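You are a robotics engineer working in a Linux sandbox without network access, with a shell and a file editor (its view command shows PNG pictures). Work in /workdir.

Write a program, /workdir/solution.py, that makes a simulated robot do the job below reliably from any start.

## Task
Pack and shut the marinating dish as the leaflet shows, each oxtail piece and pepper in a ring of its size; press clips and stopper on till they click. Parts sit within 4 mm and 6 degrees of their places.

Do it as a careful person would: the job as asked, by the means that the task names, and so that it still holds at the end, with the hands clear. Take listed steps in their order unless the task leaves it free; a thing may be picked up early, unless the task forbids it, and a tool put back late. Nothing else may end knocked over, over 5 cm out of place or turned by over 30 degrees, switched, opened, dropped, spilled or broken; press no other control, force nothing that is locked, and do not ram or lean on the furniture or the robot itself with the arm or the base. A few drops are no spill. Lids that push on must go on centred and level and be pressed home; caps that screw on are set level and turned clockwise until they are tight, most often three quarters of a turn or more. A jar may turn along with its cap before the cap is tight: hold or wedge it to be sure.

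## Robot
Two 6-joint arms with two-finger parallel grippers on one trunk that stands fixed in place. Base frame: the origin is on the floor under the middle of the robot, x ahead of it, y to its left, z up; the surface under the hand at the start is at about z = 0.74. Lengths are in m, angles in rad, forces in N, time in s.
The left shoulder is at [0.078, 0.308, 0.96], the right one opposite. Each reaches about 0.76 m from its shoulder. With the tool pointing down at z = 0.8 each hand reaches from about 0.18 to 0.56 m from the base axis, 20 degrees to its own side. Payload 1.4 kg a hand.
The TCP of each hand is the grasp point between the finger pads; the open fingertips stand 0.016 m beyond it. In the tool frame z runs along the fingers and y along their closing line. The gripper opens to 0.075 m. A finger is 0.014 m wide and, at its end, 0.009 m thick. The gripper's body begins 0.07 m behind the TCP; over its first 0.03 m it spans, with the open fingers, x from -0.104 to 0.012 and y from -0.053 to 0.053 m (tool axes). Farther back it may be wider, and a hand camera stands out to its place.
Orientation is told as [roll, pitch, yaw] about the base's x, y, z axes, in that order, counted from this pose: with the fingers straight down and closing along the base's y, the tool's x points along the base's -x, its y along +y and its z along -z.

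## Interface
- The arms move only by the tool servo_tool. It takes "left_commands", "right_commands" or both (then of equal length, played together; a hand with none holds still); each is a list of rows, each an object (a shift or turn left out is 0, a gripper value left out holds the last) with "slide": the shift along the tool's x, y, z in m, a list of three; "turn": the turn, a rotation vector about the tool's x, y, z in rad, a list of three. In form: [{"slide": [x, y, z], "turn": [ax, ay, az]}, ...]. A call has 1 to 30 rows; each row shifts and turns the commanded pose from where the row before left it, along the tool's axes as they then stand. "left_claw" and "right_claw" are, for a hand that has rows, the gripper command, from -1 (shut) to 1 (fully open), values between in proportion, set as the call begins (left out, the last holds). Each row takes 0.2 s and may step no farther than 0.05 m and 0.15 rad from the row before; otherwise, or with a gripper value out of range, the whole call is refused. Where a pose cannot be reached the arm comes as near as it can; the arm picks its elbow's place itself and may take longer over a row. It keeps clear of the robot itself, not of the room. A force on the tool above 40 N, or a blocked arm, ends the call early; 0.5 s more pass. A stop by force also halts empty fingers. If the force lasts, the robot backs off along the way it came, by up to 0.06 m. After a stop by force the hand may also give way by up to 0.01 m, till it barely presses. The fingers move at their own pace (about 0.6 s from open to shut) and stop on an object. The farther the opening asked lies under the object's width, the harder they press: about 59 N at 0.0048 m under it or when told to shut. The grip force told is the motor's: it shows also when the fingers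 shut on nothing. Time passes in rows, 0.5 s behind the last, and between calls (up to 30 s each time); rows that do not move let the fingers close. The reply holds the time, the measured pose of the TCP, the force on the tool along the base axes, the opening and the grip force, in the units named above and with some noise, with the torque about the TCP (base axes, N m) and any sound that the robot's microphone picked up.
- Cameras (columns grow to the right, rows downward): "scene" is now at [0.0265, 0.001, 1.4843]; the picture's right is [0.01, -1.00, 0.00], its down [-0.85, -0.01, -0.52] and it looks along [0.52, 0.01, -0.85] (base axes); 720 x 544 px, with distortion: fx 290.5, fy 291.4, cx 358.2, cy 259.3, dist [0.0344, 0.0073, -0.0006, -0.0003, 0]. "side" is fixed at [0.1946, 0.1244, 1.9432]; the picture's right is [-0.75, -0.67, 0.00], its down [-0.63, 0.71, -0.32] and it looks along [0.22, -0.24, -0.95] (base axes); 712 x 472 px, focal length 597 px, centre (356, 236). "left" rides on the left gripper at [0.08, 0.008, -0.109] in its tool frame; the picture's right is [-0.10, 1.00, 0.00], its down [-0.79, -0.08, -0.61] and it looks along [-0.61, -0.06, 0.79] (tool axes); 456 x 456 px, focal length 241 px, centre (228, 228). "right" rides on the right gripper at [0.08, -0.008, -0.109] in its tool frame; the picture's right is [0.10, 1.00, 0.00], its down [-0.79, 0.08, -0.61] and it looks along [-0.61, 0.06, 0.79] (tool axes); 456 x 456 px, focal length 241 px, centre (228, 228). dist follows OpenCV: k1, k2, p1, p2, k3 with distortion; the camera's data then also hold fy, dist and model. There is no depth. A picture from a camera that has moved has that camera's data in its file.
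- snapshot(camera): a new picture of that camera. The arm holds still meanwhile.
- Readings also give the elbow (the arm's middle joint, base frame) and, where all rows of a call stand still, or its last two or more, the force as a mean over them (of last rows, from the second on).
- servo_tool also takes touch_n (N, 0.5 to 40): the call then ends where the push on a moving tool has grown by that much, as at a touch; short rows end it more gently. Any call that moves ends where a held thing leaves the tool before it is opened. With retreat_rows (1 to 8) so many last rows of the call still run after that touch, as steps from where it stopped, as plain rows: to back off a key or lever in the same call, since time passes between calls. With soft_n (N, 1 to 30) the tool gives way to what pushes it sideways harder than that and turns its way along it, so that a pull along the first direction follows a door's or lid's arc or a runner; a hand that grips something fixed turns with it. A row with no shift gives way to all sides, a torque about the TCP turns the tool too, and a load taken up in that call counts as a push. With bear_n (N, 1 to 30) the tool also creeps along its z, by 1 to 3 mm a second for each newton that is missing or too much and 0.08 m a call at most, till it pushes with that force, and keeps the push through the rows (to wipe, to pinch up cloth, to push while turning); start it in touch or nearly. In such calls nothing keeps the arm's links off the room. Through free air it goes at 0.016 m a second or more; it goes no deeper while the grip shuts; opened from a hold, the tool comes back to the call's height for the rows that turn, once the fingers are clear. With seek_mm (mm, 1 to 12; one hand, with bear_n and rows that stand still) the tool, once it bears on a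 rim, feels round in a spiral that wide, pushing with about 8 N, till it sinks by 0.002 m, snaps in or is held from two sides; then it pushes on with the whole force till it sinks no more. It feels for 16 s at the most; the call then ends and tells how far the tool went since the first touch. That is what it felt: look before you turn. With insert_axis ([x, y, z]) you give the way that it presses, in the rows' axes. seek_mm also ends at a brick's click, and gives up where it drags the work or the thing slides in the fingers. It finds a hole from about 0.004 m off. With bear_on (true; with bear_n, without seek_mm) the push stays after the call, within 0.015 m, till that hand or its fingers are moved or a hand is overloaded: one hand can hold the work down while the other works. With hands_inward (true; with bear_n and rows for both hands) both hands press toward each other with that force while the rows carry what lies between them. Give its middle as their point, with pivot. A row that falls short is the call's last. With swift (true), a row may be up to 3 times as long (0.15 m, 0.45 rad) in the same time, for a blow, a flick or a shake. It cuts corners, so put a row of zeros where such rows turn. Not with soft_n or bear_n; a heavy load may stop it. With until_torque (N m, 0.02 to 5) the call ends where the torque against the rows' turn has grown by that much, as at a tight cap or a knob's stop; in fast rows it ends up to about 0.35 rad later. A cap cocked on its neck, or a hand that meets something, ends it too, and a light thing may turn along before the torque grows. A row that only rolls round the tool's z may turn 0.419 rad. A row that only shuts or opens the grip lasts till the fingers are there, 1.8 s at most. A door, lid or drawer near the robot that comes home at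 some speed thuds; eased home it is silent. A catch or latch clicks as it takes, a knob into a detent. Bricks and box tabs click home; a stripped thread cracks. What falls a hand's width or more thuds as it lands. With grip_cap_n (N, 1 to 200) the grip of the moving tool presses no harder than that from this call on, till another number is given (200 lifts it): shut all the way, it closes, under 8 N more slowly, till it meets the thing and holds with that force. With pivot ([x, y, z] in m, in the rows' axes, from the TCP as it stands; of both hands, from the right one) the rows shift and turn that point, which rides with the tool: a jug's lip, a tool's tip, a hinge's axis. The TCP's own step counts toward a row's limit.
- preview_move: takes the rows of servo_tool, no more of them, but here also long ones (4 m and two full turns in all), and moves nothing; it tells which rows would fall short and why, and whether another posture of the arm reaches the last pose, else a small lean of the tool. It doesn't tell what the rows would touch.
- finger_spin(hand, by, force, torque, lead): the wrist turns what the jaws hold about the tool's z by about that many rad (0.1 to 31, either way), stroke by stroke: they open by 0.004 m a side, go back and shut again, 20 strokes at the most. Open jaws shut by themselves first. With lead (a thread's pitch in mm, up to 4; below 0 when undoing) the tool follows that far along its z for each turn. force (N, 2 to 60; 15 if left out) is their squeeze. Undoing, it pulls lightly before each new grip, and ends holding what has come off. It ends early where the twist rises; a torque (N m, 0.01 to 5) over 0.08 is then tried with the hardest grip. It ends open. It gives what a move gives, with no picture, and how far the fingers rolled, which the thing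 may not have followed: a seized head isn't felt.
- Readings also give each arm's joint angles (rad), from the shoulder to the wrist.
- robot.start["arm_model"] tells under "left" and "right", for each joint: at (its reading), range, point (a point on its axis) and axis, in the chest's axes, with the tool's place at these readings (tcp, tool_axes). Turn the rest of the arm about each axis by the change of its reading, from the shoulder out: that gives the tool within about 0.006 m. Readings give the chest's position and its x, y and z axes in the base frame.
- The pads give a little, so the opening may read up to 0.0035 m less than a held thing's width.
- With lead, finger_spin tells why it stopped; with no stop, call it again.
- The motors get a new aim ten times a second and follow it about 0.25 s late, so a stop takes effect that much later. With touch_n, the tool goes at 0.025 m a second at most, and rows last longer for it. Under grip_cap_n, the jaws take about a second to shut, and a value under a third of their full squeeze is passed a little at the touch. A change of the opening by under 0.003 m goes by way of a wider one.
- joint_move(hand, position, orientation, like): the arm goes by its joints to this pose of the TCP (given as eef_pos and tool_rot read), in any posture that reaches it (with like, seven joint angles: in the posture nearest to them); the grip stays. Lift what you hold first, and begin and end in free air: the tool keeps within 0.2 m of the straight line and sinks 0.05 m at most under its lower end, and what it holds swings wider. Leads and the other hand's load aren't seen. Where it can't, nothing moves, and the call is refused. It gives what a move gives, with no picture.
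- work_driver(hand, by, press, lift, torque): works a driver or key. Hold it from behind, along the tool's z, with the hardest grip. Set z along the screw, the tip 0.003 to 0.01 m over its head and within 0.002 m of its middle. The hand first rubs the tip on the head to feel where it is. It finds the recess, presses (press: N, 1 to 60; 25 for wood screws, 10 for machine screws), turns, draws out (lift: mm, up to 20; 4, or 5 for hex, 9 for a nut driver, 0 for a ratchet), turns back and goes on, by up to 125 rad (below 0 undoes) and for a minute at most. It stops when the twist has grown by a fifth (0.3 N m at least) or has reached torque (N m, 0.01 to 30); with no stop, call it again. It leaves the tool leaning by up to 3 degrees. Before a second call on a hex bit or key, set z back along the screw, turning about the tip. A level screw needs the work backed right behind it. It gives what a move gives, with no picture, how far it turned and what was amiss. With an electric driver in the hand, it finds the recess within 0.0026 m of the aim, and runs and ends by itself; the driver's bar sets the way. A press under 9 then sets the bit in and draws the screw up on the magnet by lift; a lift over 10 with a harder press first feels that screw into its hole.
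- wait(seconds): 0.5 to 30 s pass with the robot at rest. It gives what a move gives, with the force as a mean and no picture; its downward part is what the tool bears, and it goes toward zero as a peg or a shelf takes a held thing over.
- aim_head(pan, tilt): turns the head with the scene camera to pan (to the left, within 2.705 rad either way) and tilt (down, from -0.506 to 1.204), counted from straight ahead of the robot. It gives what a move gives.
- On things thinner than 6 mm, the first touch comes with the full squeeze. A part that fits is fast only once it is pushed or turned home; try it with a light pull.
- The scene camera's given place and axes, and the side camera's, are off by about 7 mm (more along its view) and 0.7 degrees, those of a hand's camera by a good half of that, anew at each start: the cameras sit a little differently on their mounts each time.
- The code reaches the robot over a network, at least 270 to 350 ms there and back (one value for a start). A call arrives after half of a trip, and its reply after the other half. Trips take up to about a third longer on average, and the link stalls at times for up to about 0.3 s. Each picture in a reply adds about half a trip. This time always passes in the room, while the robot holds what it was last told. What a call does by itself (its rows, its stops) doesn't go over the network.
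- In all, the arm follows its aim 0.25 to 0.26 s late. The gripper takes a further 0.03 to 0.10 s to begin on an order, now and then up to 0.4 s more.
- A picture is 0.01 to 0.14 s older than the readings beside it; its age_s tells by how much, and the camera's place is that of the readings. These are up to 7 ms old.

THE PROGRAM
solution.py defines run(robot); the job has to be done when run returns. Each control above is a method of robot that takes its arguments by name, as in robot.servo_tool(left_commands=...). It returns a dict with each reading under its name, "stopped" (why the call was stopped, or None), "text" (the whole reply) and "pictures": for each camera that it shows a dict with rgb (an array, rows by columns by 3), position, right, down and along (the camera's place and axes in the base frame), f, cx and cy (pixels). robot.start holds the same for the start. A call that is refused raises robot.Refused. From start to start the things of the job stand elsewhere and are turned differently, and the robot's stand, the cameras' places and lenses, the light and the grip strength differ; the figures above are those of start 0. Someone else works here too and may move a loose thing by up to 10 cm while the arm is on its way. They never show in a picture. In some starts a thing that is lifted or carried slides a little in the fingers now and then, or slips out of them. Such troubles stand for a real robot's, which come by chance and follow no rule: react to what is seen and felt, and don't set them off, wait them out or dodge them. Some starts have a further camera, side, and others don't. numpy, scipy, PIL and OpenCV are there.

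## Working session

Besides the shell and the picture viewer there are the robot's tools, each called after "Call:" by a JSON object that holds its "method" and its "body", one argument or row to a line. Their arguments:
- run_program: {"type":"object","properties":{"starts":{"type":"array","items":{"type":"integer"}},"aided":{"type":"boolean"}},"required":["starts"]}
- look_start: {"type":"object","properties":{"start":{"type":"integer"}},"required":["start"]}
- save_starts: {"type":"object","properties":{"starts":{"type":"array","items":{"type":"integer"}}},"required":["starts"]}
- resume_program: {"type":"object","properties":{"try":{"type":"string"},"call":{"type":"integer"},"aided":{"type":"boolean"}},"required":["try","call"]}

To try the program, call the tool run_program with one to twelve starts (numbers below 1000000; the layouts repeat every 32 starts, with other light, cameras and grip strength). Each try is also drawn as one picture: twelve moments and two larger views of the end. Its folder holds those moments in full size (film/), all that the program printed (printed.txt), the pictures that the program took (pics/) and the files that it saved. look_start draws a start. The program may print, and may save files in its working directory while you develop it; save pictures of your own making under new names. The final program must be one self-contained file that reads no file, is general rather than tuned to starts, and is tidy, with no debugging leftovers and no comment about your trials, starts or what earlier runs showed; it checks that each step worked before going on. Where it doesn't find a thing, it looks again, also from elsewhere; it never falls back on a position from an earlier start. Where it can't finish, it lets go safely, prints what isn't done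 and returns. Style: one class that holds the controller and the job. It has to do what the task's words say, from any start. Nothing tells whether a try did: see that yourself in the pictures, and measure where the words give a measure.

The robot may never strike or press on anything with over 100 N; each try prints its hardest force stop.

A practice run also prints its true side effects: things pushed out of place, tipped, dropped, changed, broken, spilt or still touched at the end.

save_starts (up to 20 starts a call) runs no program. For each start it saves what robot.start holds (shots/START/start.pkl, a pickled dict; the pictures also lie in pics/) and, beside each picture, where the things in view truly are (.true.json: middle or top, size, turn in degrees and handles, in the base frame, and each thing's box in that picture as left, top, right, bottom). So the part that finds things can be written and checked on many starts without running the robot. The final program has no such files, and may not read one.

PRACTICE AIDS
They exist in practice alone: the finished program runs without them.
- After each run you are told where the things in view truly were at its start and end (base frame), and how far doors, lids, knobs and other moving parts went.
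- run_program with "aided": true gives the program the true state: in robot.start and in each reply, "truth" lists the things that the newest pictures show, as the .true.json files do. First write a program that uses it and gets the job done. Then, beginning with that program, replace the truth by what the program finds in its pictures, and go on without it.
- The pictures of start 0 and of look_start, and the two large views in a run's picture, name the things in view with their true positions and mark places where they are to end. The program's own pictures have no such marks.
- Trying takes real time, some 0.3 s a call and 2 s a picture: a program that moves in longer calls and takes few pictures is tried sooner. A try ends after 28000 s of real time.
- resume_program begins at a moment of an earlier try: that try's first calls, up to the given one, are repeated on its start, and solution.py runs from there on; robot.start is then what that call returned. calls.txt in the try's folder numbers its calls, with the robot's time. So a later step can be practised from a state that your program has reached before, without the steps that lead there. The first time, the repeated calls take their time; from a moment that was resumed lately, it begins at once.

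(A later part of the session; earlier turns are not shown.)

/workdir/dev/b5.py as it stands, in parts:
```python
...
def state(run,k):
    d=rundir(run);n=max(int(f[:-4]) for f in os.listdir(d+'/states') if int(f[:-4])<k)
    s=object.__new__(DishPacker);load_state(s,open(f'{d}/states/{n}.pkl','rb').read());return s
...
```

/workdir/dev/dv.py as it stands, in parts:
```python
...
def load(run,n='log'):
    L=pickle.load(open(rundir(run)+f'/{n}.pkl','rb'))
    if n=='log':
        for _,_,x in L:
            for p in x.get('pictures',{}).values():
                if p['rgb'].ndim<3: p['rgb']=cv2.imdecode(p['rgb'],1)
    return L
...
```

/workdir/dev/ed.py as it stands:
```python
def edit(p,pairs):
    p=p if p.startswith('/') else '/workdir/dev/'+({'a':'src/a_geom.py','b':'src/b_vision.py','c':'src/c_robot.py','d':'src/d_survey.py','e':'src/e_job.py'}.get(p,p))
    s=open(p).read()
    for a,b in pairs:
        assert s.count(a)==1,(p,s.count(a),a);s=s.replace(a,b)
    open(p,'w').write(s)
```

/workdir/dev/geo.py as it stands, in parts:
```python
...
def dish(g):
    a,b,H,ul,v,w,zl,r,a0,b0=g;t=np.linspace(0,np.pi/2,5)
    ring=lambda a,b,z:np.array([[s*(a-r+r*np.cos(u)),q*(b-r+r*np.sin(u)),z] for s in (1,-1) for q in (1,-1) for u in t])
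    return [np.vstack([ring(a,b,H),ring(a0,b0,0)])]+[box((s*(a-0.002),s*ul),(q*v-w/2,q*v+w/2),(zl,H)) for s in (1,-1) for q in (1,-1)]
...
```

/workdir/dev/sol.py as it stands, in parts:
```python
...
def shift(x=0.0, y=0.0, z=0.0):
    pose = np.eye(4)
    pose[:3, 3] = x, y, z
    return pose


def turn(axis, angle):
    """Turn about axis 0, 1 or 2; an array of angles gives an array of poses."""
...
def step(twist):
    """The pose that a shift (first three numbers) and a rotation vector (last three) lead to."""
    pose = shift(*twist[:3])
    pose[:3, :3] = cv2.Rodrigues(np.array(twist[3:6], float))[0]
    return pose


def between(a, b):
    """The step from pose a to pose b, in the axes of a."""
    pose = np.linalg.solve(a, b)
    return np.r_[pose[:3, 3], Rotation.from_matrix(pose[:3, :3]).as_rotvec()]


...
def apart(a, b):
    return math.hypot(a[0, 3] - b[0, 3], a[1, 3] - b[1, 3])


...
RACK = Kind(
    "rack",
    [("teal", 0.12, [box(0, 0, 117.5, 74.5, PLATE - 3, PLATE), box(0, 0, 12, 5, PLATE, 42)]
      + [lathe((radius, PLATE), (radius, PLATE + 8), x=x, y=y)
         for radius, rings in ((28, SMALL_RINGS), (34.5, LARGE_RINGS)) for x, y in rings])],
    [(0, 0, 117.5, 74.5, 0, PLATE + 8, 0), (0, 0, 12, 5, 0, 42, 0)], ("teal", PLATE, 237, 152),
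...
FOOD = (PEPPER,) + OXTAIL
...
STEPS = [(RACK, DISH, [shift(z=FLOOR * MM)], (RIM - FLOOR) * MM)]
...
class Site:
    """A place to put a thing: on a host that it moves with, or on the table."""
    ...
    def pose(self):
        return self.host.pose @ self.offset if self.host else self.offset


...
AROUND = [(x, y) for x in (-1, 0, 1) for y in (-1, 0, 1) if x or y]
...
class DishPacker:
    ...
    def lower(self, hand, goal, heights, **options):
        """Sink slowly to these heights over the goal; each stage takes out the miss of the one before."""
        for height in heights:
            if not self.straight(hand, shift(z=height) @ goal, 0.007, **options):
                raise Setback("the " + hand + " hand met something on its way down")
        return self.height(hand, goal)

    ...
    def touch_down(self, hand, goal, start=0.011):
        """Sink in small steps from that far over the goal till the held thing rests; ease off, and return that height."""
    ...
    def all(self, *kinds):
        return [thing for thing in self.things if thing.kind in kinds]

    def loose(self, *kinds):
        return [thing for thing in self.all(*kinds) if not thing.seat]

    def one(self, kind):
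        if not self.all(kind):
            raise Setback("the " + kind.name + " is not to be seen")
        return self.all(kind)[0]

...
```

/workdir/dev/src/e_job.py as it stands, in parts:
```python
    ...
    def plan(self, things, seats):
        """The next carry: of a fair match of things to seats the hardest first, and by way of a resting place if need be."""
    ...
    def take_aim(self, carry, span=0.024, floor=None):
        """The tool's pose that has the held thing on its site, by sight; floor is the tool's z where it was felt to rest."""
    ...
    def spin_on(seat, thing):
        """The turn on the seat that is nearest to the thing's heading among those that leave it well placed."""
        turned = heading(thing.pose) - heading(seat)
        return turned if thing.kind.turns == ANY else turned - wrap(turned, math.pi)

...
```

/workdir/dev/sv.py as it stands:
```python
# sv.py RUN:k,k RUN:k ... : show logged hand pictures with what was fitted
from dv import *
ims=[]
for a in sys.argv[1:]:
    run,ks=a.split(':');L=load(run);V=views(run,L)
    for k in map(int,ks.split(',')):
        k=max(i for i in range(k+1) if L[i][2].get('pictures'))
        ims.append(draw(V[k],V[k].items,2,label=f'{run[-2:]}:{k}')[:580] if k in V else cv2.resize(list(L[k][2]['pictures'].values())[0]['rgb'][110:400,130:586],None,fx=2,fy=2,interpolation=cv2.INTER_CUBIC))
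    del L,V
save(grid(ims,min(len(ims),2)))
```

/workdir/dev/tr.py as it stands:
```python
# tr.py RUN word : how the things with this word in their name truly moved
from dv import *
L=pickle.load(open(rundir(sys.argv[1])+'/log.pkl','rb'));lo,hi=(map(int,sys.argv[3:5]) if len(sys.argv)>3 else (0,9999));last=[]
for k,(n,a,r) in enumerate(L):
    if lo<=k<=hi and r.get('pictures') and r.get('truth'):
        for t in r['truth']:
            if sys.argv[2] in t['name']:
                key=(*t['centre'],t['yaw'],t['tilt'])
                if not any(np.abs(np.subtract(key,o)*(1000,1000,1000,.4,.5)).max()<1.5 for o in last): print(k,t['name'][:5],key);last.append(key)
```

```bash
cd /workdir/dev; grep -n "PLAN lid" /workdir/runs/033_start88/notes.txt; grep -A22 "PLAN lid" /workdir/runs/033_start88/notes.txt | head -24 | cut -c1-170; python tr.py 033_start88 "marinating lid" 350 425 | cut -c1-100 | head;  python tr.py 033_start88 "dish" 300 425 | cut -c1-100 | head -5; sed -n '/^7[0-9] /,/^110 /p' /workdir/runs/033_start95/notes.txt | cut -c1-150 | head -40
```

```text
344:351 924s PLAN lid [391.2 -381.0 740.0] right seat [328.8 -94.9 792.0] cost 0.1 w40 face 225 tilt 0 spin 0   cpu 0.1
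362:373 978s PLAN lid [338.4 -92.4 792.0] right seat [331.7 -94.5 792.0] cost 0.1 w40 face 225 tilt 0 spin 0   cpu 0.1
398:422 1088s PLAN lid [340.9 -90.4 796.0] right seat [329.7 -93.8 792.0] cost 0.1 w40 face 195 tilt 0 spin 180   cpu 0.1
493:530 1352s PLAN lid [328.8 -93.1 792.0] right seat [327.9 -94.0 792.0] cost 1.9 w40 face 45 tilt 0 spin 180  SLIDE[-0.0 -25.0 0.0 0.0 0.0 -0.0] cpu 35.7
531:584 1521s PLAN lid [346.6 -89.8 792.0] right seat [346.6 -89.8 792.0] cost 2.0 w40 face 210 tilt 0 spin 180  SLIDE[-1.6 -18.3 0.0 0.0 0.0 0.4] cpu 7.1
351 924s PLAN lid [391.2 -381.0 740.0] right seat [328.8 -94.9 792.0] cost 0.1 w40 face 225 tilt 0 spin 0   cpu 0.1
353 932s    locate dish  sup 1.00 c0.96 seen 0.59 h0 moved [-0.8 2.1 -1.0 -0.0 0.4 0.1] err[-18.2 -1.8 -1.0 0.0]
355 938s    locate lid  sup 0.91 c0.82 seen 0.58 h0 moved [2.4 2.9 -0.4 0.7 0.4 -0.5] err[-17.2 -3.8 -0.4 0.4]
356 940s   lower [36.0] at [-2.0 -1.2 36.6] F[0.3 0.0 -0.6] M[-0.4 0.1] lag[-0.0 1.7 2.1]
358 945s   lower [13.0 0.0] at [-0.8 -0.1 -1.0] F[-0.3 -1.1 -0.4] M[0.3 0.3] lag[-2.0 2.9 -0.9]
359 946s  take True gap 38.6
362 953s    hold sup 0.79 c0.75 seen 0.42 h0 gap 38.6 moved [0.2 -0.3 -0.1 0.5 0.5 0.2] err[-17.1 -0.0 2.2 0.1]
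362 953s    locate dish  sup 0.65 c0.66 seen 0.69 h0 moved [0.6 -0.6 -1.4 0.3 0.1 -0.1] err[-17.6 -1.1 -1.4 -0.1]
362 953s   aim: tool off [-4.8 -2.4 -42.6 1.2 -0.1 -0.2] world [1.6 -5.4 42.6] TRUE[-7.1 -0.5 39.0 0.0] tilt 1 EST[-5.9 -1.1 41.2]
364 958s   lower [32.0 20.0] at [0.5 0.6 23.1] F[-0.6 0.8 -0.7] M[-0.8 -0.1] lag[-2.9 4.9 1.8]
365 961s   lower [-4.0] at [4.8 1.2 3.9] F[0.1 -1.1 2.9] M[-1.1 -1.7] lag[-5.9 1.8 -6.6]
367 967s   push (3, 2) at [7.0 2.3 4.7] [-1.2 -0.3 0.3] F[-2.3 -1.2 -0.4] M[0.8 -0.7] lag[-3.8 4.6 1.2]
368 969s   lead [332.3 -94.3 825.9] F[0.6 0.5 9.6] M[2.2 -2.4] lag[-21.8 -15.6 -21.6]
369 971s   push (12,) at [6.6 2.6 4.3] [-1.1 -0.5 0.3] F[-1.0 -1.6 -0.3] M[0.9 -0.5] lag[-3.9 3.5 -0.3]
373 978s    locate dish  sup 0.48 c0.58 seen 1.00 h0 moved [0.4 -4.3 -1.4 -0.7 -0.1 -0.3] err[-13.3 -0.5 -1.4 -0.4]
373 978s    locate lid  sup 0.66 c0.55 seen 0.99 h0 moved [1.7 -6.9 4.5 -1.1 0.0 0.7] err[-15.2 0.5 2.2 0.3]
373 978s   sits lid False [1.7 -6.9 4.5 -1.1 0.0 0.7]
373 978s  CONFIRM lid False TRUE[0.4 -8.1 1.0 0.0] tilt 3 EST[1.7 -6.9 0.0]
373 978s PLAN lid [338.4 -92.4 792.0] right seat [331.7 -94.5 792.0] cost 0.1 w40 face 225 tilt 0 spin 0   cpu 0.1
375 982s    locate lid  sup 0.74 c0.68 seen 0.60 h0 moved [-0.6 2.3 3.0 -2.4 -0.1 -0.1] err[-16.9 -0.2 2.0 0.3]
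376 985s   lower [36.0] at [0.3 0.1 35.8] F[-3.2 -1.7 -0.2] M[0.1 -0.8] lag[-3.5 2.7 -0.9]
378 989s   lower [13.0 0.0] at [-0.5 -0.3 -0.8] F[-0.2 -0.3 0.9] M[-0.2 0.1] lag[-4.2 3.1 -2.1]
379 991s  take True gap 39.1
382 994s    hold sup 0.85 c0.78 seen 0.42 h0 gap 39.0 moved [1.3 -0.4 0.1 -2.6 0.1 -0.1] err[-16.3 -1.1 4.0 -0.5]
351 marin (0.406, -0.38, 0.757, 179.0, 0)
362 marin (0.346, -0.101, 0.851, 94.0, 1)
373 marin (0.353, -0.093, 0.814, 94.0, 3)
382 marin (0.349, -0.096, 0.855, 94.0, 2)
420 marin (0.354, -0.09, 0.817, 102.0, 0)
301 marin (0.345, -0.094, 0.77, -86.0, 0)
70 199s    hold sup 0.79 c0.95 seen 0.48 h32 gap 10.9 moved [-0.2 0.4 -0.3 0.1 0.1 0.1] err[7.8 -6.4 1.4 -0.2]
70 199s   aim: tool off [3.0 1.4 -73.4 -1.0 0.2 0.4] world [-1.5 -3.2 73.4] TRUE[-1.0 2.0 72.0 -0.0] tilt 1 EST[-3.3 2.3 73.4]
72 203s   lower [78.0 66.0] at [1.3 1.0 72.6] F[0.1 0.4 0.1] M[-0.2 0.1] lag[0.6 0.4 -1.3]
73 206s   lower [38.0] at [1.2 1.7 48.5] F[0.4 -0.7 3.9] M[3.9 3.3] lag[-0.9 -0.7 -11.9]
75 210s   lower [78.0 66.0] at [1.9 -0.9 68.2] F[0.5 1.4 -1.4] M[-0.2 -0.1] lag[0.9 -0.8 3.8]
76 212s   lower [38.0] at [0.5 -3.4 50.5] F[-0.5 0.1 4.1] M[-1.4 1.3] lag[1.0 1.7 -8.6]
78 216s   lower [78.0 66.0] at [0.5 0.3 67.4] F[0.6 -0.6 -1.4] M[-0.5 0.1] lag[1.1 2.0 4.8]
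79 219s   lower [38.0] at [0.8 1.2 50.4] F[-0.3 0.0 3.1] M[1.7 1.4] lag[0.7 1.1 -7.6]
81 224s   push (3, 3) at [-5.0 0.2 48.1] [-0.6 -0.2 -0.1] F[-0.2 -0.6 -2.2] M[-0.2 -0.2] lag[1.7 1.9 4.2]
82 226s   lower [38.0] at [-1.6 1.1 43.9] F[-0.8 -0.6 -1.8] M[0.0 0.3] lag[3.4 0.8 -1.6]
83 228s   lower [24.0] at [-1.3 -0.6 23.9] F[-0.9 -0.2 -0.1] M[-0.2 0.4] lag[4.9 0.5 -1.6]
84 230s   lower [13.0] at [-0.8 -1.0 11.8] F[-0.3 -0.6 -1.1] M[0.0 0.7] lag[5.8 1.0 -0.5]
85 233s    home 1 at [-0.9 -0.9 -3.7] F[-0.3 -0.3 -1.3] M[-0.4 0.1] lag[6.6 1.9 3.3]
90 249s    home 2 at [-0.7 -0.0 0.3] F[-0.2 0.4 -0.7] M[-0.3 0.7] lag[8.3 2.0 2.3]
90 249s   touch 7 h 2.6 at [-0.7 -0.0 3.9] F[-0.2 0.4 -0.7] M[-0.3 0.7] lag[8.3 2.0 2.3]
94 255s    locate dish  sup 1.00 c0.94 seen 0.61 h0 moved [-0.9 0.7 -1.9 0.7 0.3 0.1] err[7.3 -5.0 -1.9 0.4]
94 255s    locate rack  sup 0.96 c0.69 seen 0.90 h41 moved [1.4 -2.5 2.2 -0.1 -0.2 -0.3] err[6.9 -5.5 0.2 0.1]
94 255s   sits rack False [1.4 -2.5 2.2 -0.1 -0.2 -0.3]
94 255s  CORRECT rack TRUE[2.0 -3.0 0.0 -0.0] tilt 0 EST[1.4 -2.5 0.0]
96 262s   lower [36.0] at [0.6 0.0 39.2] F[-1.3 0.1 0.2] M[-0.1 0.0] lag[-0.5 -0.2 -6.5]
98 266s   lower [13.0 0.0] at [0.6 0.4 -0.1] F[0.5 0.3 0.0] M[-0.3 0.6] lag[-1.2 0.5 -4.2]
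102 275s    home 2 at [0.6 -0.4 0.3] F[-1.4 0.4 -1.8] M[-0.4 -0.1] lag[1.5 0.5 1.5]
105 285s    home 1 at [0.8 -0.0 0.7] F[-0.1 0.6 -1.4] M[0.1 -0.2] lag[1.0 0.4 1.0]
105 285s   touch 5 h 0.4 at [0.8 -0.0 2.1] F[-0.1 0.6 -1.4] M[0.1 -0.2] lag[1.0 0.4 1.0]
109 291s    locate dish  sup 0.99 c0.94 seen 0.61 h0 moved [-0.3 -0.2 -2.3 0.7 0.2 -0.0] err[7.5 -5.3 -2.3 0.4]
109 291s    locate rack  sup 0.97 c0.68 seen 0.91 h42 moved [0.4 -1.2 2.0 -0.1 -0.2 -0.3] err[6.9 -5.8 -0.3 0.1]
109 291s   sits rack True [0.4 -1.2 2.0 -0.1 -0.2 -0.3]
109 291s  CONFIRM rack True TRUE[1.0 -2.0 0.0 -0.0] tilt 0 EST[0.4 -1.2 0.0]
109 291s PLAN pepper [540.2 -201.6 740.0] right seat [413.8 -240.8 753.0] cost 3.0 w31 face 210 tilt 8 spin 15   cpu 0.1
111 298s    locate pepper  sup 0.94 c0.83 seen 0.98 h0 moved [4.4 3.3 0.0 0.0 -0.0 0.0] err[6.7 -5.7 0.0 21.4]
111 298s    locate dish  sup 0.94 c0.90 seen 0.60 h0 moved [-1.8 -0.7 -0.1 0.0 0.0 -0.2] err[8.3 -7.1 -0.1 0.2]
111 298s    locate clip  sup 0.80 c0.63 seen 0.99 h0 moved [3.9 -0.4 -0.2 -0.0 -0.0 -2.9] err[8.3 -6.0 -0.2 -0.9]
111 298s    locate clip  sup 0.93 c0.68 seen 0.99 h0 moved [1.2 1.6 -0.5 0.0 0.0 0.1] err[8.3 -5.1 -0.5 -0.6]
112 301s   lower [36.0] at [-3.5 -0.1 28.7] F[1.6 1.0 0.1] M[0.2 0.2] lag[2.3 -1.6 2.6]
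114 305s   lower [13.0 0.0] at [1.4 -1.3 2.5] F[-0.8 -0.1 0.5] M[0.3 0.1] lag[-0.4 0.6 -5.0]
115 307s  take True gap 27.7
118 313s    hold sup 0.85 c0.64 seen 0.54 h0 gap 27.5 moved [0.1 -0.6 0.7 -0.0 0.0 0.0] err[6.7 -3.9 2.2 17.0]
118 313s    locate rack  sup 0.84 c0.59 seen 0.80 h35 moved [2.2 -0.0 -0.3 0.0 -0.1 0.2] err[7.5 -5.5 -0.3 0.1]
118 313s   aim: tool off [-9.6 -0.9 -72.9 0.0 0.0 -0.0] world [-0.9 -0.4 73.5] TRUE[-1.9 0.5 71.0 -17.0] tilt 4 EST[-0.1 1.0 73.2]
120 318s   lower [52.0 17.0] at [0.8 -1.5 17.7] F[-0.9 -0.2 0.4] M[0.6 0.3] lag[-0.9 -0.3 -4.7]
```

```bash
cd /workdir/dev; cat > /tmp/ed4.py <<'EOF'
from ed import edit
edit('e',[
('''        aimed, hint, untried = goal, np.zeros(3), [carry.site.pose()[:3, :2] @ way for way in AROUND]
        for sway in (0, 0, 3, 3, 5, 5):
            self.lower(hand, goal, (depth + 0.024, depth + 0.012))
            lag, free = self.lag(hand), self.state[hand + "_torque"]
''','''        way, hint, untried = None, np.zeros(3), [carry.site.pose()[:3, :2] @ way for way in AROUND]
        for sway in (0, 0, 3, 3, 5, 5):
            self.lower(hand, goal, (depth + 0.024,))
            if way is not None:
                goal = shift(*way * (0.0015 if lid else 0.003)) @ self.take_aim(carry, 0.006)
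            self.lower(hand, goal, (depth + 0.012,))
            lag, free = self.lag(hand), self.state[hand + "_torque"]
            self.touch_down(hand, shift(z=through + 0.012) @ goal, depth - through - 0.008)
'''),
('''            way = untried.pop(np.argmax([hint @ way / np.linalg.norm(way) for way in untried]))
            goal = shift(*way * (0.0015 if lid else 0.0035)) @ aimed
''','''            way = untried.pop(np.argmax(untried @ hint / np.linalg.norm(untried, axis=1)))
'''),
('''min((2.0 if kind is RACK else 2.5) + 0.3 * thing.tries, 3.4)''','''min((1.4 if kind is RACK else 2.4) + 0.3 * thing.tries, 3.4)'''),
('''    def centre_rack(self):
        """Shift the packed rack to the middle of the dish if a part of its load is too far out; False if there is no need."""
        rack = self.one(RACK)
        middle = rack.seat.pose() @ turn(2, self.spin_on(rack.seat.pose(), rack))
        worst = max(apart(rack.pose, middle), *(apart(food.pose, middle @ food.seat.offset) for food in self.all(*FOOD)))
''','''    def centred(self, rack):
        """The pose that the rack would have in the very middle of the dish."""
        return rack.seat.pose() @ turn(2, self.spin_on(rack.seat.pose(), rack))

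    def centre_rack(self):
        """Shift the packed rack to the middle of the dish if a part of its load is too far out; False if there is no need."""
        rack = self.one(RACK)
        places = [self.centred(rack) @ offset for kind, _, offsets, _ in STEPS if kind in FOOD for offset in offsets]
        worst = max(apart(rack.pose, self.centred(rack)),
                    *(min(apart(food.pose, place) for place in places) for food in self.all(*FOOD)))
'''),
('''        carry = self.plan(self.loose(kind), [Site(self.one(host), offset, depth, True) for offset in offsets])
''','''        if host is RACK:        # a rack that is off the dish's middle is partly made up for
            offsets = [step(between(self.one(RACK).pose, self.centred(self.one(RACK))) * 0.4) @ offset for offset in offsets]
        carry = self.plan(self.loose(kind), [Site(self.one(host), offset, depth, True) for offset in offsets])
'''),
])
EOF
PYTHONPATH=. python /tmp/ed4.py; python build.py; python build.py pat.py; grep -n "untried" src/e_job.py; python -c "
import numpy as np
u=[np.ones(3),np.arange(3.)];print(u@np.ones(3))"
```

```text
353:        way, hint, untried = None, np.zeros(3), [carry.site.pose()[:3, :2] @ way for way in AROUND]
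369:            way = untried.pop(np.argmax(untried @ hint / np.linalg.norm(untried, axis=1)))
[3. 3.]
```

Call:
{"method": "run_program", "body": {
  "starts": [88,65,71,72,79],
  "aided": true
}}

```text
start 88: the program ran to its end; ended at 1606 s after 625 calls; force stops 0; side effects: none; picture: runs/034_start88/film.png
truly, at the start (base frame, m): marinating dish middle [0.344, -0.094, 0.77], turned -86.0 degrees; marinating rack middle [0.599, 0.231, 0.761], turned -147.0 degrees; large curried oxtail piece middle [0.37, 0.209, 0.761], turned 176.0 degrees; large curried oxtail piece middle [0.357, 0.381, 0.757], turned 42.0 degrees; large curried oxtail piece middle [0.286, 0.125, 0.761], turned 64.0 degrees; large curried oxtail piece middle [0.286, 0.275, 0.761], turned 131.0 degrees; small curried oxtail piece middle [0.282, 0.201, 0.761], turned -70.0 degrees; small curried oxtail piece middle [0.354, 0.124, 0.761], turned -3.0 degrees; scotch bonnet pepper middle [0.51, -0.047, 0.756], turned 72.0 degrees; scotch bonnet pepper middle [0.501, -0.17, 0.756], turned -57.0 degrees; marinating lid middle [0.406, -0.38, 0.757], turned 179.0 degrees; lid clip middle [0.515, -0.223, 0.751], turned 79.0 degrees; lid clip middle [0.488, 0.044, 0.751], turned 31.0 degrees; lid clip middle [0.22, 0.008, 0.751], turned 158.0 degrees; lid clip middle [0.562, -0.17, 0.751], turned 16.0 degrees; vent stopper middle [0.541, -0.107, 0.752], turned -102.0 degrees
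truly, at the end (base frame, m): marinating dish middle [0.361, -0.094, 0.77], turned -87.0 degrees; marinating rack middle [0.362, -0.094, 0.767], turned 93.0 degrees; large curried oxtail piece middle [0.319, -0.021, 0.77], turned -121.0 degrees; large curried oxtail piece middle [0.326, -0.171, 0.77], turned -37.0 degrees; large curried oxtail piece middle [0.403, -0.17, 0.77], turned -144.0 degrees; large curried oxtail piece middle [0.394, -0.017, 0.77], turned -68.0 degrees; small curried oxtail piece middle [0.319, -0.097, 0.77], turned -65.0 degrees; small curried oxtail piece middle [0.408, -0.093, 0.77], turned -58.0 degrees; scotch bonnet pepper middle [0.365, -0.13, 0.769], turned -108.0 degrees; scotch bonnet pepper middle [0.36, -0.056, 0.769], turned -23.0 degrees; marinating lid middle [0.362, -0.095, 0.81], turned 93.0 degrees; lid clip middle [0.33, -0.235, 0.799], turned -87.0 degrees; lid clip middle [0.392, 0.047, 0.799], turned -87.0 degrees; lid clip middle [0.316, 0.043, 0.799], turned 93.0 degrees; lid clip middle [0.406, -0.231, 0.799], turned -87.0 degrees; vent stopper middle [0.362, -0.095, 0.828], turned -103.0 degrees
The dish is packed and shut.

start 65: the program ran to its end; ended at 1397 s after 578 calls; force stops 0; side effects: none; picture: runs/034_start65/film.png
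truly, at the start (base frame, m): marinating dish middle [0.408, -0.2, 0.77], turned -90.0 degrees; marinating rack middle [0.549, 0.1, 0.761], turned -90.0 degrees; large curried oxtail piece middle [0.392, 0.174, 0.761], turned -70.0 degrees; large curried oxtail piece middle [0.392, 0.099, 0.761], turned -3.0 degrees; large curried oxtail piece middle [0.322, 0.068, 0.761], turned 4.0 degrees; large curried oxtail piece middle [0.478, 0.292, 0.757], turned -95.0 degrees; small curried oxtail piece middle [0.398, 0.302, 0.757], turned 13.0 degrees; small curried oxtail piece middle [0.392, 0.023, 0.761], turned -3.0 degrees; scotch bonnet pepper middle [0.286, -0.146, 0.756], turned 50.0 degrees; scotch bonnet pepper middle [0.553, -0.158, 0.756], turned -100.0 degrees; marinating lid middle [0.409, -0.56, 0.757], turned 92.0 degrees; lid clip middle [0.561, -0.081, 0.751], turned -46.0 degrees; lid clip middle [0.53, -0.237, 0.751], turned -69.0 degrees; lid clip middle [0.611, -0.195, 0.751], turned -107.0 degrees; lid clip middle [0.536, -0.323, 0.751], turned 11.0 degrees; vent stopper middle [0.604, -0.345, 0.752], turned 51.0 degrees
truly, at the end (base frame, m): marinating dish middle [0.409, -0.201, 0.77], turned -91.0 degrees; marinating rack middle [0.409, -0.201, 0.767], turned -91.0 degrees; large curried oxtail piece middle [0.448, -0.126, 0.77], turned -173.0 degrees; large curried oxtail piece middle [0.446, -0.277, 0.77], turned -161.0 degrees; large curried oxtail piece middle [0.369, -0.277, 0.77], turned -72.0 degrees; large curried oxtail piece middle [0.37, -0.124, 0.77], turned 69.0 degrees; small curried oxtail piece middle [0.364, -0.2, 0.77], turned 23.0 degrees; small curried oxtail piece middle [0.453, -0.202, 0.77], turned 38.0 degrees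; scotch bonnet pepper middle [0.407, -0.236, 0.769], turned -13.0 degrees; scotch bonnet pepper middle [0.41, -0.167, 0.769], turned 95.0 degrees; marinating lid middle [0.409, -0.201, 0.81], turned -91.0 degrees; lid clip middle [0.445, -0.341, 0.799], turned -91.0 degrees; lid clip middle [0.372, -0.062, 0.799], turned 89.0 degrees; lid clip middle [0.369, -0.34, 0.799], turned -91.0 degrees; lid clip middle [0.448, -0.063, 0.799], turned 90.0 degrees; vent stopper middle [0.409, -0.201, 0.828], turned 95.0 degrees
The dish is packed and shut.

start 71: the program ran to its end; ended at 1577 s after 625 calls; force stops 1, the hardest at 40 N; side effects: none; picture: runs/034_start71/film.png
truly, at the start (base frame, m): marinating dish middle [0.4, -0.228, 0.77], turned -92.0 degrees; marinating rack middle [0.603, 0.151, 0.761], turned -83.0 degrees; large curried oxtail piece middle [0.391, 0.171, 0.761], turned -94.0 degrees; large curried oxtail piece middle [0.446, 0.078, 0.761], turned -7.0 degrees; large curried oxtail piece middle [0.373, 0.009, 0.761], turned 60.0 degrees; large curried oxtail piece middle [0.442, 0.295, 0.757], turned 91.0 degrees; small curried oxtail piece middle [0.375, 0.086, 0.761], turned -74.0 degrees; small curried oxtail piece middle [0.44, 0.003, 0.761], turned -7.0 degrees; scotch bonnet pepper middle [0.633, -0.039, 0.756], turned -171.0 degrees; scotch bonnet pepper middle [0.538, -0.266, 0.756], turned -68.0 degrees; marinating lid middle [0.581, -0.61, 0.757], turned -80.0 degrees; lid clip middle [0.671, -0.213, 0.751], turned -10.0 degrees; lid clip middle [0.613, -0.126, 0.751], turned -114.0 degrees; lid clip middle [0.573, -0.387, 0.751], turned -37.0 degrees; lid clip middle [0.526, -0.071, 0.751], turned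 98.0 degrees; vent stopper middle [0.554, -0.206, 0.752], turned 83.0 degrees
truly, at the end (base frame, m): marinating dish middle [0.4, -0.228, 0.77], turned -92.0 degrees; marinating rack middle [0.4, -0.228, 0.767], turned -92.0 degrees; large curried oxtail piece middle [0.436, -0.303, 0.77], turned 170.0 degrees; large curried oxtail piece middle [0.441, -0.154, 0.77], turned 3.0 degrees; large curried oxtail piece middle [0.358, -0.303, 0.77], turned -45.0 degrees; large curried oxtail piece middle [0.365, -0.151, 0.77], turned -104.0 degrees; small curried oxtail piece middle [0.445, -0.231, 0.77], turned -75.0 degrees; small curried oxtail piece middle [0.355, -0.227, 0.77], turned 31.0 degrees; scotch bonnet pepper middle [0.403, -0.192, 0.769], turned 47.0 degrees; scotch bonnet pepper middle [0.401, -0.266, 0.769], turned -45.0 degrees; marinating lid middle [0.4, -0.229, 0.81], turned -92.0 degrees; lid clip middle [0.443, -0.091, 0.799], turned 88.0 degrees; lid clip middle [0.357, -0.366, 0.799], turned 87.0 degrees; lid clip middle [0.367, -0.088, 0.799], turned 88.0 degrees; lid clip middle [0.433, -0.368, 0.799], turned -92.0 degrees; vent stopper middle [0.4, -0.229, 0.828], turned 110.0 degrees
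Setback: the clip is not where it was seen
The dish is packed and shut.

start 72: the program ran to its end; ended at 1690 s after 673 calls; force stops 0; side effects: none; picture: runs/034_start72/film.png
truly, at the start (base frame, m): marinating dish middle [0.433, -0.197, 0.77], turned -83.0 degrees; marinating rack middle [0.599, 0.1, 0.761], turned -90.0 degrees; large curried oxtail piece middle [0.468, 0.097, 0.761], turned 13.0 degrees; large curried oxtail piece middle [0.393, 0.284, 0.757], turned 160.0 degrees; large curried oxtail piece middle [0.386, 0.025, 0.761], turned 64.0 degrees; large curried oxtail piece middle [0.386, 0.175, 0.761], turned 131.0 degrees; small curried oxtail piece middle [0.382, 0.101, 0.761], turned -70.0 degrees; small curried oxtail piece middle [0.454, 0.024, 0.761], turned -3.0 degrees; scotch bonnet pepper middle [0.586, -0.067, 0.756], turned 141.0 degrees; scotch bonnet pepper middle [0.631, -0.17, 0.756], turned -41.0 degrees; marinating lid middle [0.643, -0.538, 0.757], turned 180.0 degrees; lid clip middle [0.473, -0.41, 0.751], turned -41.0 degrees; lid clip middle [0.568, -0.252, 0.751], turned -81.0 degrees; lid clip middle [0.563, -0.324, 0.751], turned 2.0 degrees; lid clip middle [0.671, -0.321, 0.751], turned -171.0 degrees; vent stopper middle [0.66, -0.07, 0.752], turned -159.0 degrees
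truly, at the end (base frame, m): marinating dish middle [0.434, -0.197, 0.77], turned -83.0 degrees; marinating rack middle [0.435, -0.196, 0.767], turned -84.0 degrees; large curried oxtail piece middle [0.405, -0.277, 0.77], turned -38.0 degrees; large curried oxtail piece middle [0.389, -0.126, 0.77], turned -91.0 degrees; large curried oxtail piece middle [0.463, -0.116, 0.77], turned 26.0 degrees; large curried oxtail piece middle [0.479, -0.267, 0.77], turned -156.0 degrees; small curried oxtail piece middle [0.391, -0.202, 0.77], turned -69.0 degrees; small curried oxtail piece middle [0.479, -0.191, 0.77], turned -57.0 degrees; scotch bonnet pepper middle [0.438, -0.233, 0.769], turned 65.0 degrees; scotch bonnet pepper middle [0.43, -0.16, 0.769], turned 51.0 degrees; marinating lid middle [0.435, -0.196, 0.81], turned -83.0 degrees; lid clip middle [0.381, -0.063, 0.799], turned 96.0 degrees; lid clip middle [0.456, -0.054, 0.799], turned 96.0 degrees; lid clip middle [0.412, -0.339, 0.799], turned -84.0 degrees; lid clip middle [0.488, -0.33, 0.799], turned 96.0 degrees; vent stopper middle [0.435, -0.196, 0.828], turned -114.0 degrees
The dish is packed and shut.

start 79: the program ran to its end; ended at 1828 s after 714 calls; force stops 0; side effects: none; picture: runs/034_start79/film.png
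truly, at the start (base frame, m): marinating dish middle [0.465, -0.14, 0.77], turned -90.0 degrees; marinating rack middle [0.597, 0.159, 0.761], turned -89.0 degrees; large curried oxtail piece middle [0.44, 0.225, 0.761], turned -71.0 degrees; large curried oxtail piece middle [0.439, 0.15, 0.761], turned -4.0 degrees; large curried oxtail piece middle [0.371, 0.076, 0.761], turned 63.0 degrees; large curried oxtail piece middle [0.373, 0.226, 0.761], turned 130.0 degrees; small curried oxtail piece middle [0.431, 0.338, 0.757], turned -56.0 degrees; small curried oxtail piece middle [0.439, 0.074, 0.761], turned -4.0 degrees; scotch bonnet pepper middle [0.606, -0.01, 0.756], turned -174.0 degrees; scotch bonnet pepper middle [0.644, -0.143, 0.756], turned 125.0 degrees; marinating lid middle [0.498, -0.536, 0.757], turned -154.0 degrees; lid clip middle [0.63, -0.312, 0.751], turned -57.0 degrees; lid clip middle [0.559, -0.337, 0.751], turned 139.0 degrees; lid clip middle [0.333, -0.044, 0.751], turned 57.0 degrees; lid clip middle [0.645, -0.211, 0.751], turned -18.0 degrees; vent stopper middle [0.585, -0.242, 0.752], turned 104.0 degrees
truly, at the end (base frame, m): marinating dish middle [0.464, -0.139, 0.77], turned -90.0 degrees; marinating rack middle [0.465, -0.139, 0.767], turned -90.0 degrees; large curried oxtail piece middle [0.427, -0.064, 0.77], turned 2.0 degrees; large curried oxtail piece middle [0.503, -0.063, 0.77], turned -56.0 degrees; large curried oxtail piece middle [0.427, -0.216, 0.77], turned -31.0 degrees; large curried oxtail piece middle [0.503, -0.215, 0.77], turned -5.0 degrees; small curried oxtail piece middle [0.421, -0.14, 0.77], turned -92.0 degrees; small curried oxtail piece middle [0.509, -0.14, 0.77], turned -8.0 degrees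; scotch bonnet pepper middle [0.466, -0.177, 0.769], turned -141.0 degrees; scotch bonnet pepper middle [0.464, -0.103, 0.769], turned 28.0 degrees; marinating lid middle [0.464, -0.139, 0.81], turned -90.0 degrees; lid clip middle [0.503, -0.278, 0.799], turned 90.0 degrees; lid clip middle [0.427, -0.278, 0.799], turned 90.0 degrees; lid clip middle [0.425, 0.0, 0.799], turned 90.0 degrees; lid clip middle [0.501, 0.0, 0.799], turned 90.0 degrees; vent stopper middle [0.464, -0.139, 0.828], turned 61.0 degrees
The dish is packed and shut.
```

```bash
cd /workdir/dev; for r in 88 65 71 72 79; do grep INSPECTED /workdir/runs/034_start$r/notes.txt | tail -1 | cut -c1-200; grep -c CORRECT /workdir/runs/034_start$r/notes.txt; done; grep -B12 -A8 "force" /workdir/runs/034_start71/notes.txt | grep -v survey | cut -c1-190; grep -B4 -A3 "SETBACK" /workdir/runs/034_start71/notes.txt | grep -v survey | cut -c1-170; grep "!!" /workdir/runs/034*/notes.txt | grep -v "snap $" | cut -c15-200
```

```text
352 915s  INSPECTED True est [-0.0 -0.5 0.3] rack[0.1 2.0 0.0] la0.8/1.2 la1.5/0.8 la1.8/2.6 la2.6/0.8 sm1.3/3.0 sm1.5/3.3 sc1.5/3.5 sc2.1/2.6
0
407 1012s  INSPECTED True est [0.1 0.3 0.0] rack[0.0 -0.0 0.0] la1.4/1.4 la0.7/0.7 la1.0/1.0 la2.4/2.4 sm1.0/1.0 sm0.2/0.2 sc1.7/1.7 sc2.0/2.0
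0
433 1124s  INSPECTED True est [-0.3 0.1 -0.1] rack[-0.0 0.0 -0.0] la2.3/2.3 la0.7/0.7 la1.4/1.4 la0.4/0.4 sm1.8/1.8 sm1.2/1.2 sc1.7/1.7 sc3.0/3.0
0
464 1192s  INSPECTED True est [0.6 0.2 -0.4] rack[-0.9 1.1 -1.0] la1.5/0.5 la1.6/2.0 la1.9/1.1 la1.8/2.1 sm1.4/0.8 sm0.5/1.5 sc1.4/0.5 sc1.3/1.3
1
502 1324s  INSPECTED True est [-0.4 -0.8 -0.2] rack[0.0 1.0 0.0] la1.0/1.4 la0.0/1.0 la1.0/1.4 la0.0/1.0 sm1.0/1.4 sm1.0/1.4 sc2.2/2.8 sc1.0/0.0
2
502 1280s    locate lid  sup 0.88 c0.79 seen 0.54 h0 moved [0.2 0.0 -2.0 -0.0 -0.6 -0.1] err[-10.5 -1.5 -3.0 -0.1]
502 1280s   aim: tool off [-1.0 0.8 -9.2 0.0 -0.1 -0.5] world [0.8 0.2 9.2] TRUE[-0.1 0.7 8.0 0.0] tilt 1 EST[0.7 0.2 8.7]
503 1283s   lower [-3.0] at [0.4 0.5 1.5] F[-0.2 0.0 3.2] M[0.2 0.4] lag[0.5 -0.5 -6.1]
504 1284s   !! snap 
504 1284s   lead [420.9 -368.4 805.8] F[-1.4 0.3 3.7] M[0.0 -2.1] lag[-8.7 -0.3 -10.0]
505 1286s   push (2, 0) at [0.2 1.0 0.5] [-0.0 0.0 -0.3] F[-1.9 -0.9 1.9] M[-0.1 -2.9] lag[-4.9 0.1 -6.7]
508 1291s  CONFIRM clip True TRUE[-0.1 0.7 8.0 0.0] tilt 1 EST[0.0 0.0 0.0]
510 1296s PLAN clip [601.1 -128.1 740.0] right REST [356.0 -468.0 740.0] cost 5.5 w37 face 90 tilt -15 spin 165 skew 12 roll 0  cpu 3.2
512 1306s    locate clip NONE sup 0.00 c0.00 seen 0.69 h0 moved [13.7 31.1 0.0 0.0 -0.0 -24.0] 
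514 1308s    locate clip NONE sup 0.00 c0.00 seen 0.52 h0 moved [20.5 46.6 0.0 0.0 -0.0 -24.0] 
514 1308s SETBACK the clip is not where it was seen
516 1313s   !!  stopped in row 7 (right hand): the force on the tool passed its limit at 40 N (the readings are from after the stop); the commanded pose is now the measured one
519 1319s PLAN clip [611.1 -45.2 740.0] right REST [356.0 -500.0 740.0] cost 8.1 w37 face 270 tilt 36 spin 120   cpu 2.7
521 1331s    locate clip NONE sup 0.02 c0.03 seen 0.99 h0 moved [-14.6 -28.4 -0.0 -0.0 0.0 -13.9] err[14.3 18.6 -0.0 -10.1]
523 1334s    locate clip  sup 0.93 c0.72 seen 0.99 h0 moved [-4.2 -13.6 0.5 0.1 -0.0 -3.4] err[-0.9 8.8 0.5 0.5]
523 1334s  take False gap 53.2
526 1343s PLAN clip [620.1 -34.2 740.0] right REST [356.0 -500.0 740.0] cost 8.7 w37 face 270 tilt 36 spin 120 skew -12 roll 0  cpu 2.4
510 1296s PLAN clip [601.1 -128.1 740.0] right REST [356.0 -468.0 740.0] cost 5.5 w37 face 90 tilt -15 spin 165 skew 12 roll 0  cpu 3.2
512 1306s    locate clip NONE sup 0.00 c0.00 seen 0.69 h0 moved [13.7 31.1 0.0 0.0 -0.0 -24.0] 
514 1308s    locate clip NONE sup 0.00 c0.00 seen 0.52 h0 moved [20.5 46.6 0.0 0.0 -0.0 -24.0] 
514 1308s SETBACK the clip is not where it was seen
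516 1313s   !!  stopped in row 7 (right hand): the force on the tool passed its limit at 40 N (the readings are from after the stop); the commanded pose is now the measur
034_start71/notes.txt:516 1313s   !!  stopped in row 7 (right hand): the force on the tool passed its limit at 40 N (the readings are from after the stop); the commanded pose is now the 
034_start88/notes.txt:476 1238s   !! pop 
034_start88/notes.txt:555 1436s   !! pop 
```

```bash
cd /workdir/dev; python - <<'EOF'
from dv import *
L=load('034_start71')
for k in range(511,520):
    n,kw,r=L[k];print(k,n,len(kw.get('right_commands',[])),kw.get('right_claw'),np.array(r.get('right_eef_pos',[])),np.array(r.get('right_tool_rot',[])),r.get('right_finger_gap'),r.get('right_contact_force'),r.get('stopped'))
EOF
python tr.py 034_start71 clip 500 540 | cut -c1-100; grep -B8 -A12 "!! pop" /workdir/runs/034_start88/notes.txt | grep -v survey | cut -c1-150 | head -48;  python sv.py 034_start71:512,518
```

```text
511 servo_tool 28 0.4804812874729325 [ 0.61  -0.126  0.809] [ 0.08   0.253 -1.707] 0.0561 [4.8, 0.5, 0.2] None
512 snapshot 0 None [] [] None None None
513 wait 0 None [ 0.61  -0.126  0.808] [ 0.078  0.251 -1.709] 0.0561 [4.4, 1.3, -0.2] None
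514 snapshot 0 None [] [] None None None
515 servo_tool 3 0.7093333333333331 [ 0.611 -0.125  0.812] [ 0.086  0.257 -1.707] 0.0642 [-2.3, -0.3, 0.6] None
516 servo_tool 7 None [ 0.605 -0.129  0.812] [ 0.046  0.241 -1.719] 0.0642 [-4.5, -0.8, -4.4] stopped in row 7 (right hand): the force on the tool passed its limit at 40 N (the readings are from after the stop); the commanded pose is now the measured one
517 servo_tool 26 None [ 0.025 -0.616  0.932] [ 0.054 -0.054 -1.653] 0.0642 [0.1, -2.0, 0.1] None
518 snapshot 0 None [] [] None None None
519 snapshot 0 None [] [] None None None
500 lid c (0.671, -0.213, 0.751, -10.0, 0)
500 lid c (0.613, -0.126, 0.751, -114.0, 0)
500 lid c (0.367, -0.088, 0.799, 88.0, 0)
500 lid c (0.433, -0.37, 0.819, -92.0, 1)
502 lid c (0.433, -0.369, 0.807, -92.0, 1)
510 lid c (0.433, -0.368, 0.799, -92.0, 0)
512 lid c (0.621, -0.043, 0.751, -116.0, 0)
535 lid c (0.364, -0.5, 0.804, -138.0, 0)
466 1188s  CONFIRM clip True TRUE[-0.5 2.5 8.0 0.0] tilt 1 EST[0.0 0.0 0.0]
468 1193s PLAN lid [326.9 -96.3 792.0] right seat [326.7 -96.0 792.0] cost 1.8 w40 face 225 tilt 0 spin 0  SLIDE[-0.0 -25.0 0.0 0.0 0.0 0.0] cpu 26.1
470 1225s    locate lid  sup 0.67 c0.62 seen 0.58 h0 moved [1.0 -0.8 -0.8 0.5 0.2 -0.0] err[-16.4 -1.2 -1.8 0.1]
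471 1228s   lower [36.0] at [-0.0 0.6 38.3] F[-0.2 -0.4 0.2] M[-0.1 0.4] lag[-0.6 3.1 -2.8]
473 1232s   lower [13.0 0.0] at [1.3 0.6 0.9] F[0.0 0.3 0.6] M[0.0 0.2] lag[-0.3 -0.2 -2.7]
474 1234s  take True gap 38.8
475 1236s   lead [330.4 -96.4 825.8] F[-2.8 -0.2 0.8] M[-1.4 2.8] lag[34.2 9.1 5.4]
476 1238s   !! pop 
476 1238s   lead [332.1 -96.7 825.8] F[-6.6 -1.1 1.9] M[-1.6 0.8] lag[49.3 12.7 10.7]
477 1240s   lead [334.2 -96.7 826.1] F[-7.1 0.0 1.1] M[-2.6 3.7] lag[63.5 16.2 16.2]
478 1241s   lead [336.2 -96.7 826.0] F[-8.6 -0.2 1.0] M[-1.9 2.7] lag[63.7 16.5 16.5]
479 1243s   lead [348.9 -97.1 826.8] F[-8.2 -0.1 1.5] M[-6.1 4.2] lag[67.2 20.7 22.1]
482 1250s  CONFIRM lid True TRUE[0.0 -0.0 1.0 0.0] tilt 0 EST[0.0 -0.0 0.0]
484 1257s    locate lid  sup 0.68 c0.58 seen 0.61 h0 moved [1.8 1.3 -0.5 -0.0 -0.2 1.2] err[-15.9 -0.3 -1.5 0.1]
484 1257s  PRESS clip 2
488 1270s   lower [16.0 7.0] at [0.4 0.3 8.0] F[-0.4 0.6 0.4] M[-0.6 0.4] lag[0.1 1.4 -4.1]
489 1271s   !! snap 
489 1271s   lower [-3.0] at [0.2 0.7 2.7] F[3.2 4.6 5.4] M[-1.0 0.5] lag[0.5 0.1 -9.9]
493 1283s PLAN clip [203.4 8.1 740.0] left REST [452.0 332.0 740.0] cost 5.4 w16 face 180 tilt 0 spin 105 skew 26 roll 0  cpu 3.0
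--
548 1420s   lower [4.5] at [-0.1 -0.3 3.3] F[-0.2 0.1 1.3] M[0.1 0.1] lag[0.0 1.6 -1.5]
549 1420s    hold sup 0.83 c0.93 seen 0.48 h0 gap 20.3 moved [0.1 -0.6 0.5 0.0 0.0 -0.0] err[-16.5 -1.3 -2.2 89.9]
549 1420s    locate lid  sup 0.72 c0.74 seen 0.42 h0 moved [0.0 0.2 -0.5 -0.2 -0.2 -0.0] err[-16.7 -0.5 -1.5 0.1]
549 1420s   aim: tool off [-0.1 -0.4 -3.8 0.0 0.0 -0.0] world [0.3 0.3 3.8] TRUE[0.2 -1.0 4.5 -90.0] tilt 1 EST[-0.2 -0.3 3.3]
550 1423s   lower [-3.0] at [0.1 -0.3 0.6] F[-0.3 0.8 3.2] M[0.4 0.0] lag[-0.2 2.0 -5.1]
551 1425s   lead [344.7 -95.7 841.8] F[-0.5 -0.4 5.0] M[0.5 -0.2] lag[-6.9 -2.2 -12.3]
552 1426s   push (2, 0) at [-0.5 -0.3 0.2] [-0.1 -0.1 0.0] F[0.8 -0.8 3.1] M[0.2 -0.4] lag[-4.3 -0.6 -8.6]
554 1432s   push (1, 2) at [-0.1 -0.5 0.3] [-0.2 0.3 0.1] F[-1.4 -1.5 3.4] M[0.1 -0.4] lag[-4.4 -0.2 -8.5]
555 1436s   !! pop 
556 1438s   push (1, 3.5) at [0.2 -0.3 0.5] [-0.1 0.3 0.0] F[-0.9 -0.7 2.7] M[-0.1 -0.4] lag[-4.7 0.5 -8.6]
557 1440s   lead [344.0 -95.7 840.0] F[-3.0 -0.4 10.4] M[0.9 -1.3] lag[-21.4 -7.2 -27.7]
558 1441s   push (10, 0) at [0.5 -0.2 0.1] [-0.0 0.2 0.1] F[-2.3 -1.5 4.4] M[0.4 0.0] lag[-5.9 -1.0 -10.3]
561 1446s  PRESS stopper 3
565 1454s   lower [16.0 7.0] at [0.5 -0.5 7.3] F[0.1 -0.2 0.0] M[-0.2 -0.1] lag[-0.1 1.8 -3.1]
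566 1456s   !! snap 
566 1456s   lower [-3.0] at [1.3 -0.1 0.9] F[-1.4 0.1 5.0] M[0.2 0.6] lag[-1.5 1.9 -7.1]
567 1459s  CONFIRM stopper True TRUE[0.2 -1.0 4.5 -90.0] tilt 1 EST[-0.0 0.0 0.0]
569 1461s    locate lid  sup 0.56 c0.69 seen 0.58 h0 moved [0.1 -0.5 0.3 0.1 -0.2 -0.1] err[-16.3 -0.4 -0.7 0.1]
569 1461s  PRESS clip 4
573 1474s   lower [16.0 7.0] at [0.4 -0.3 5.3] F[-0.3 0.5 0.3] M[-0.3 0.1] lag[1.3 1.3 -2.4]
574 1476s   lower [-3.0] at [0.7 0.2 2.0] F[-1.8 -0.7 1.1] M[0.0 0.1] lag[0.6 1.0 -7.6]
```

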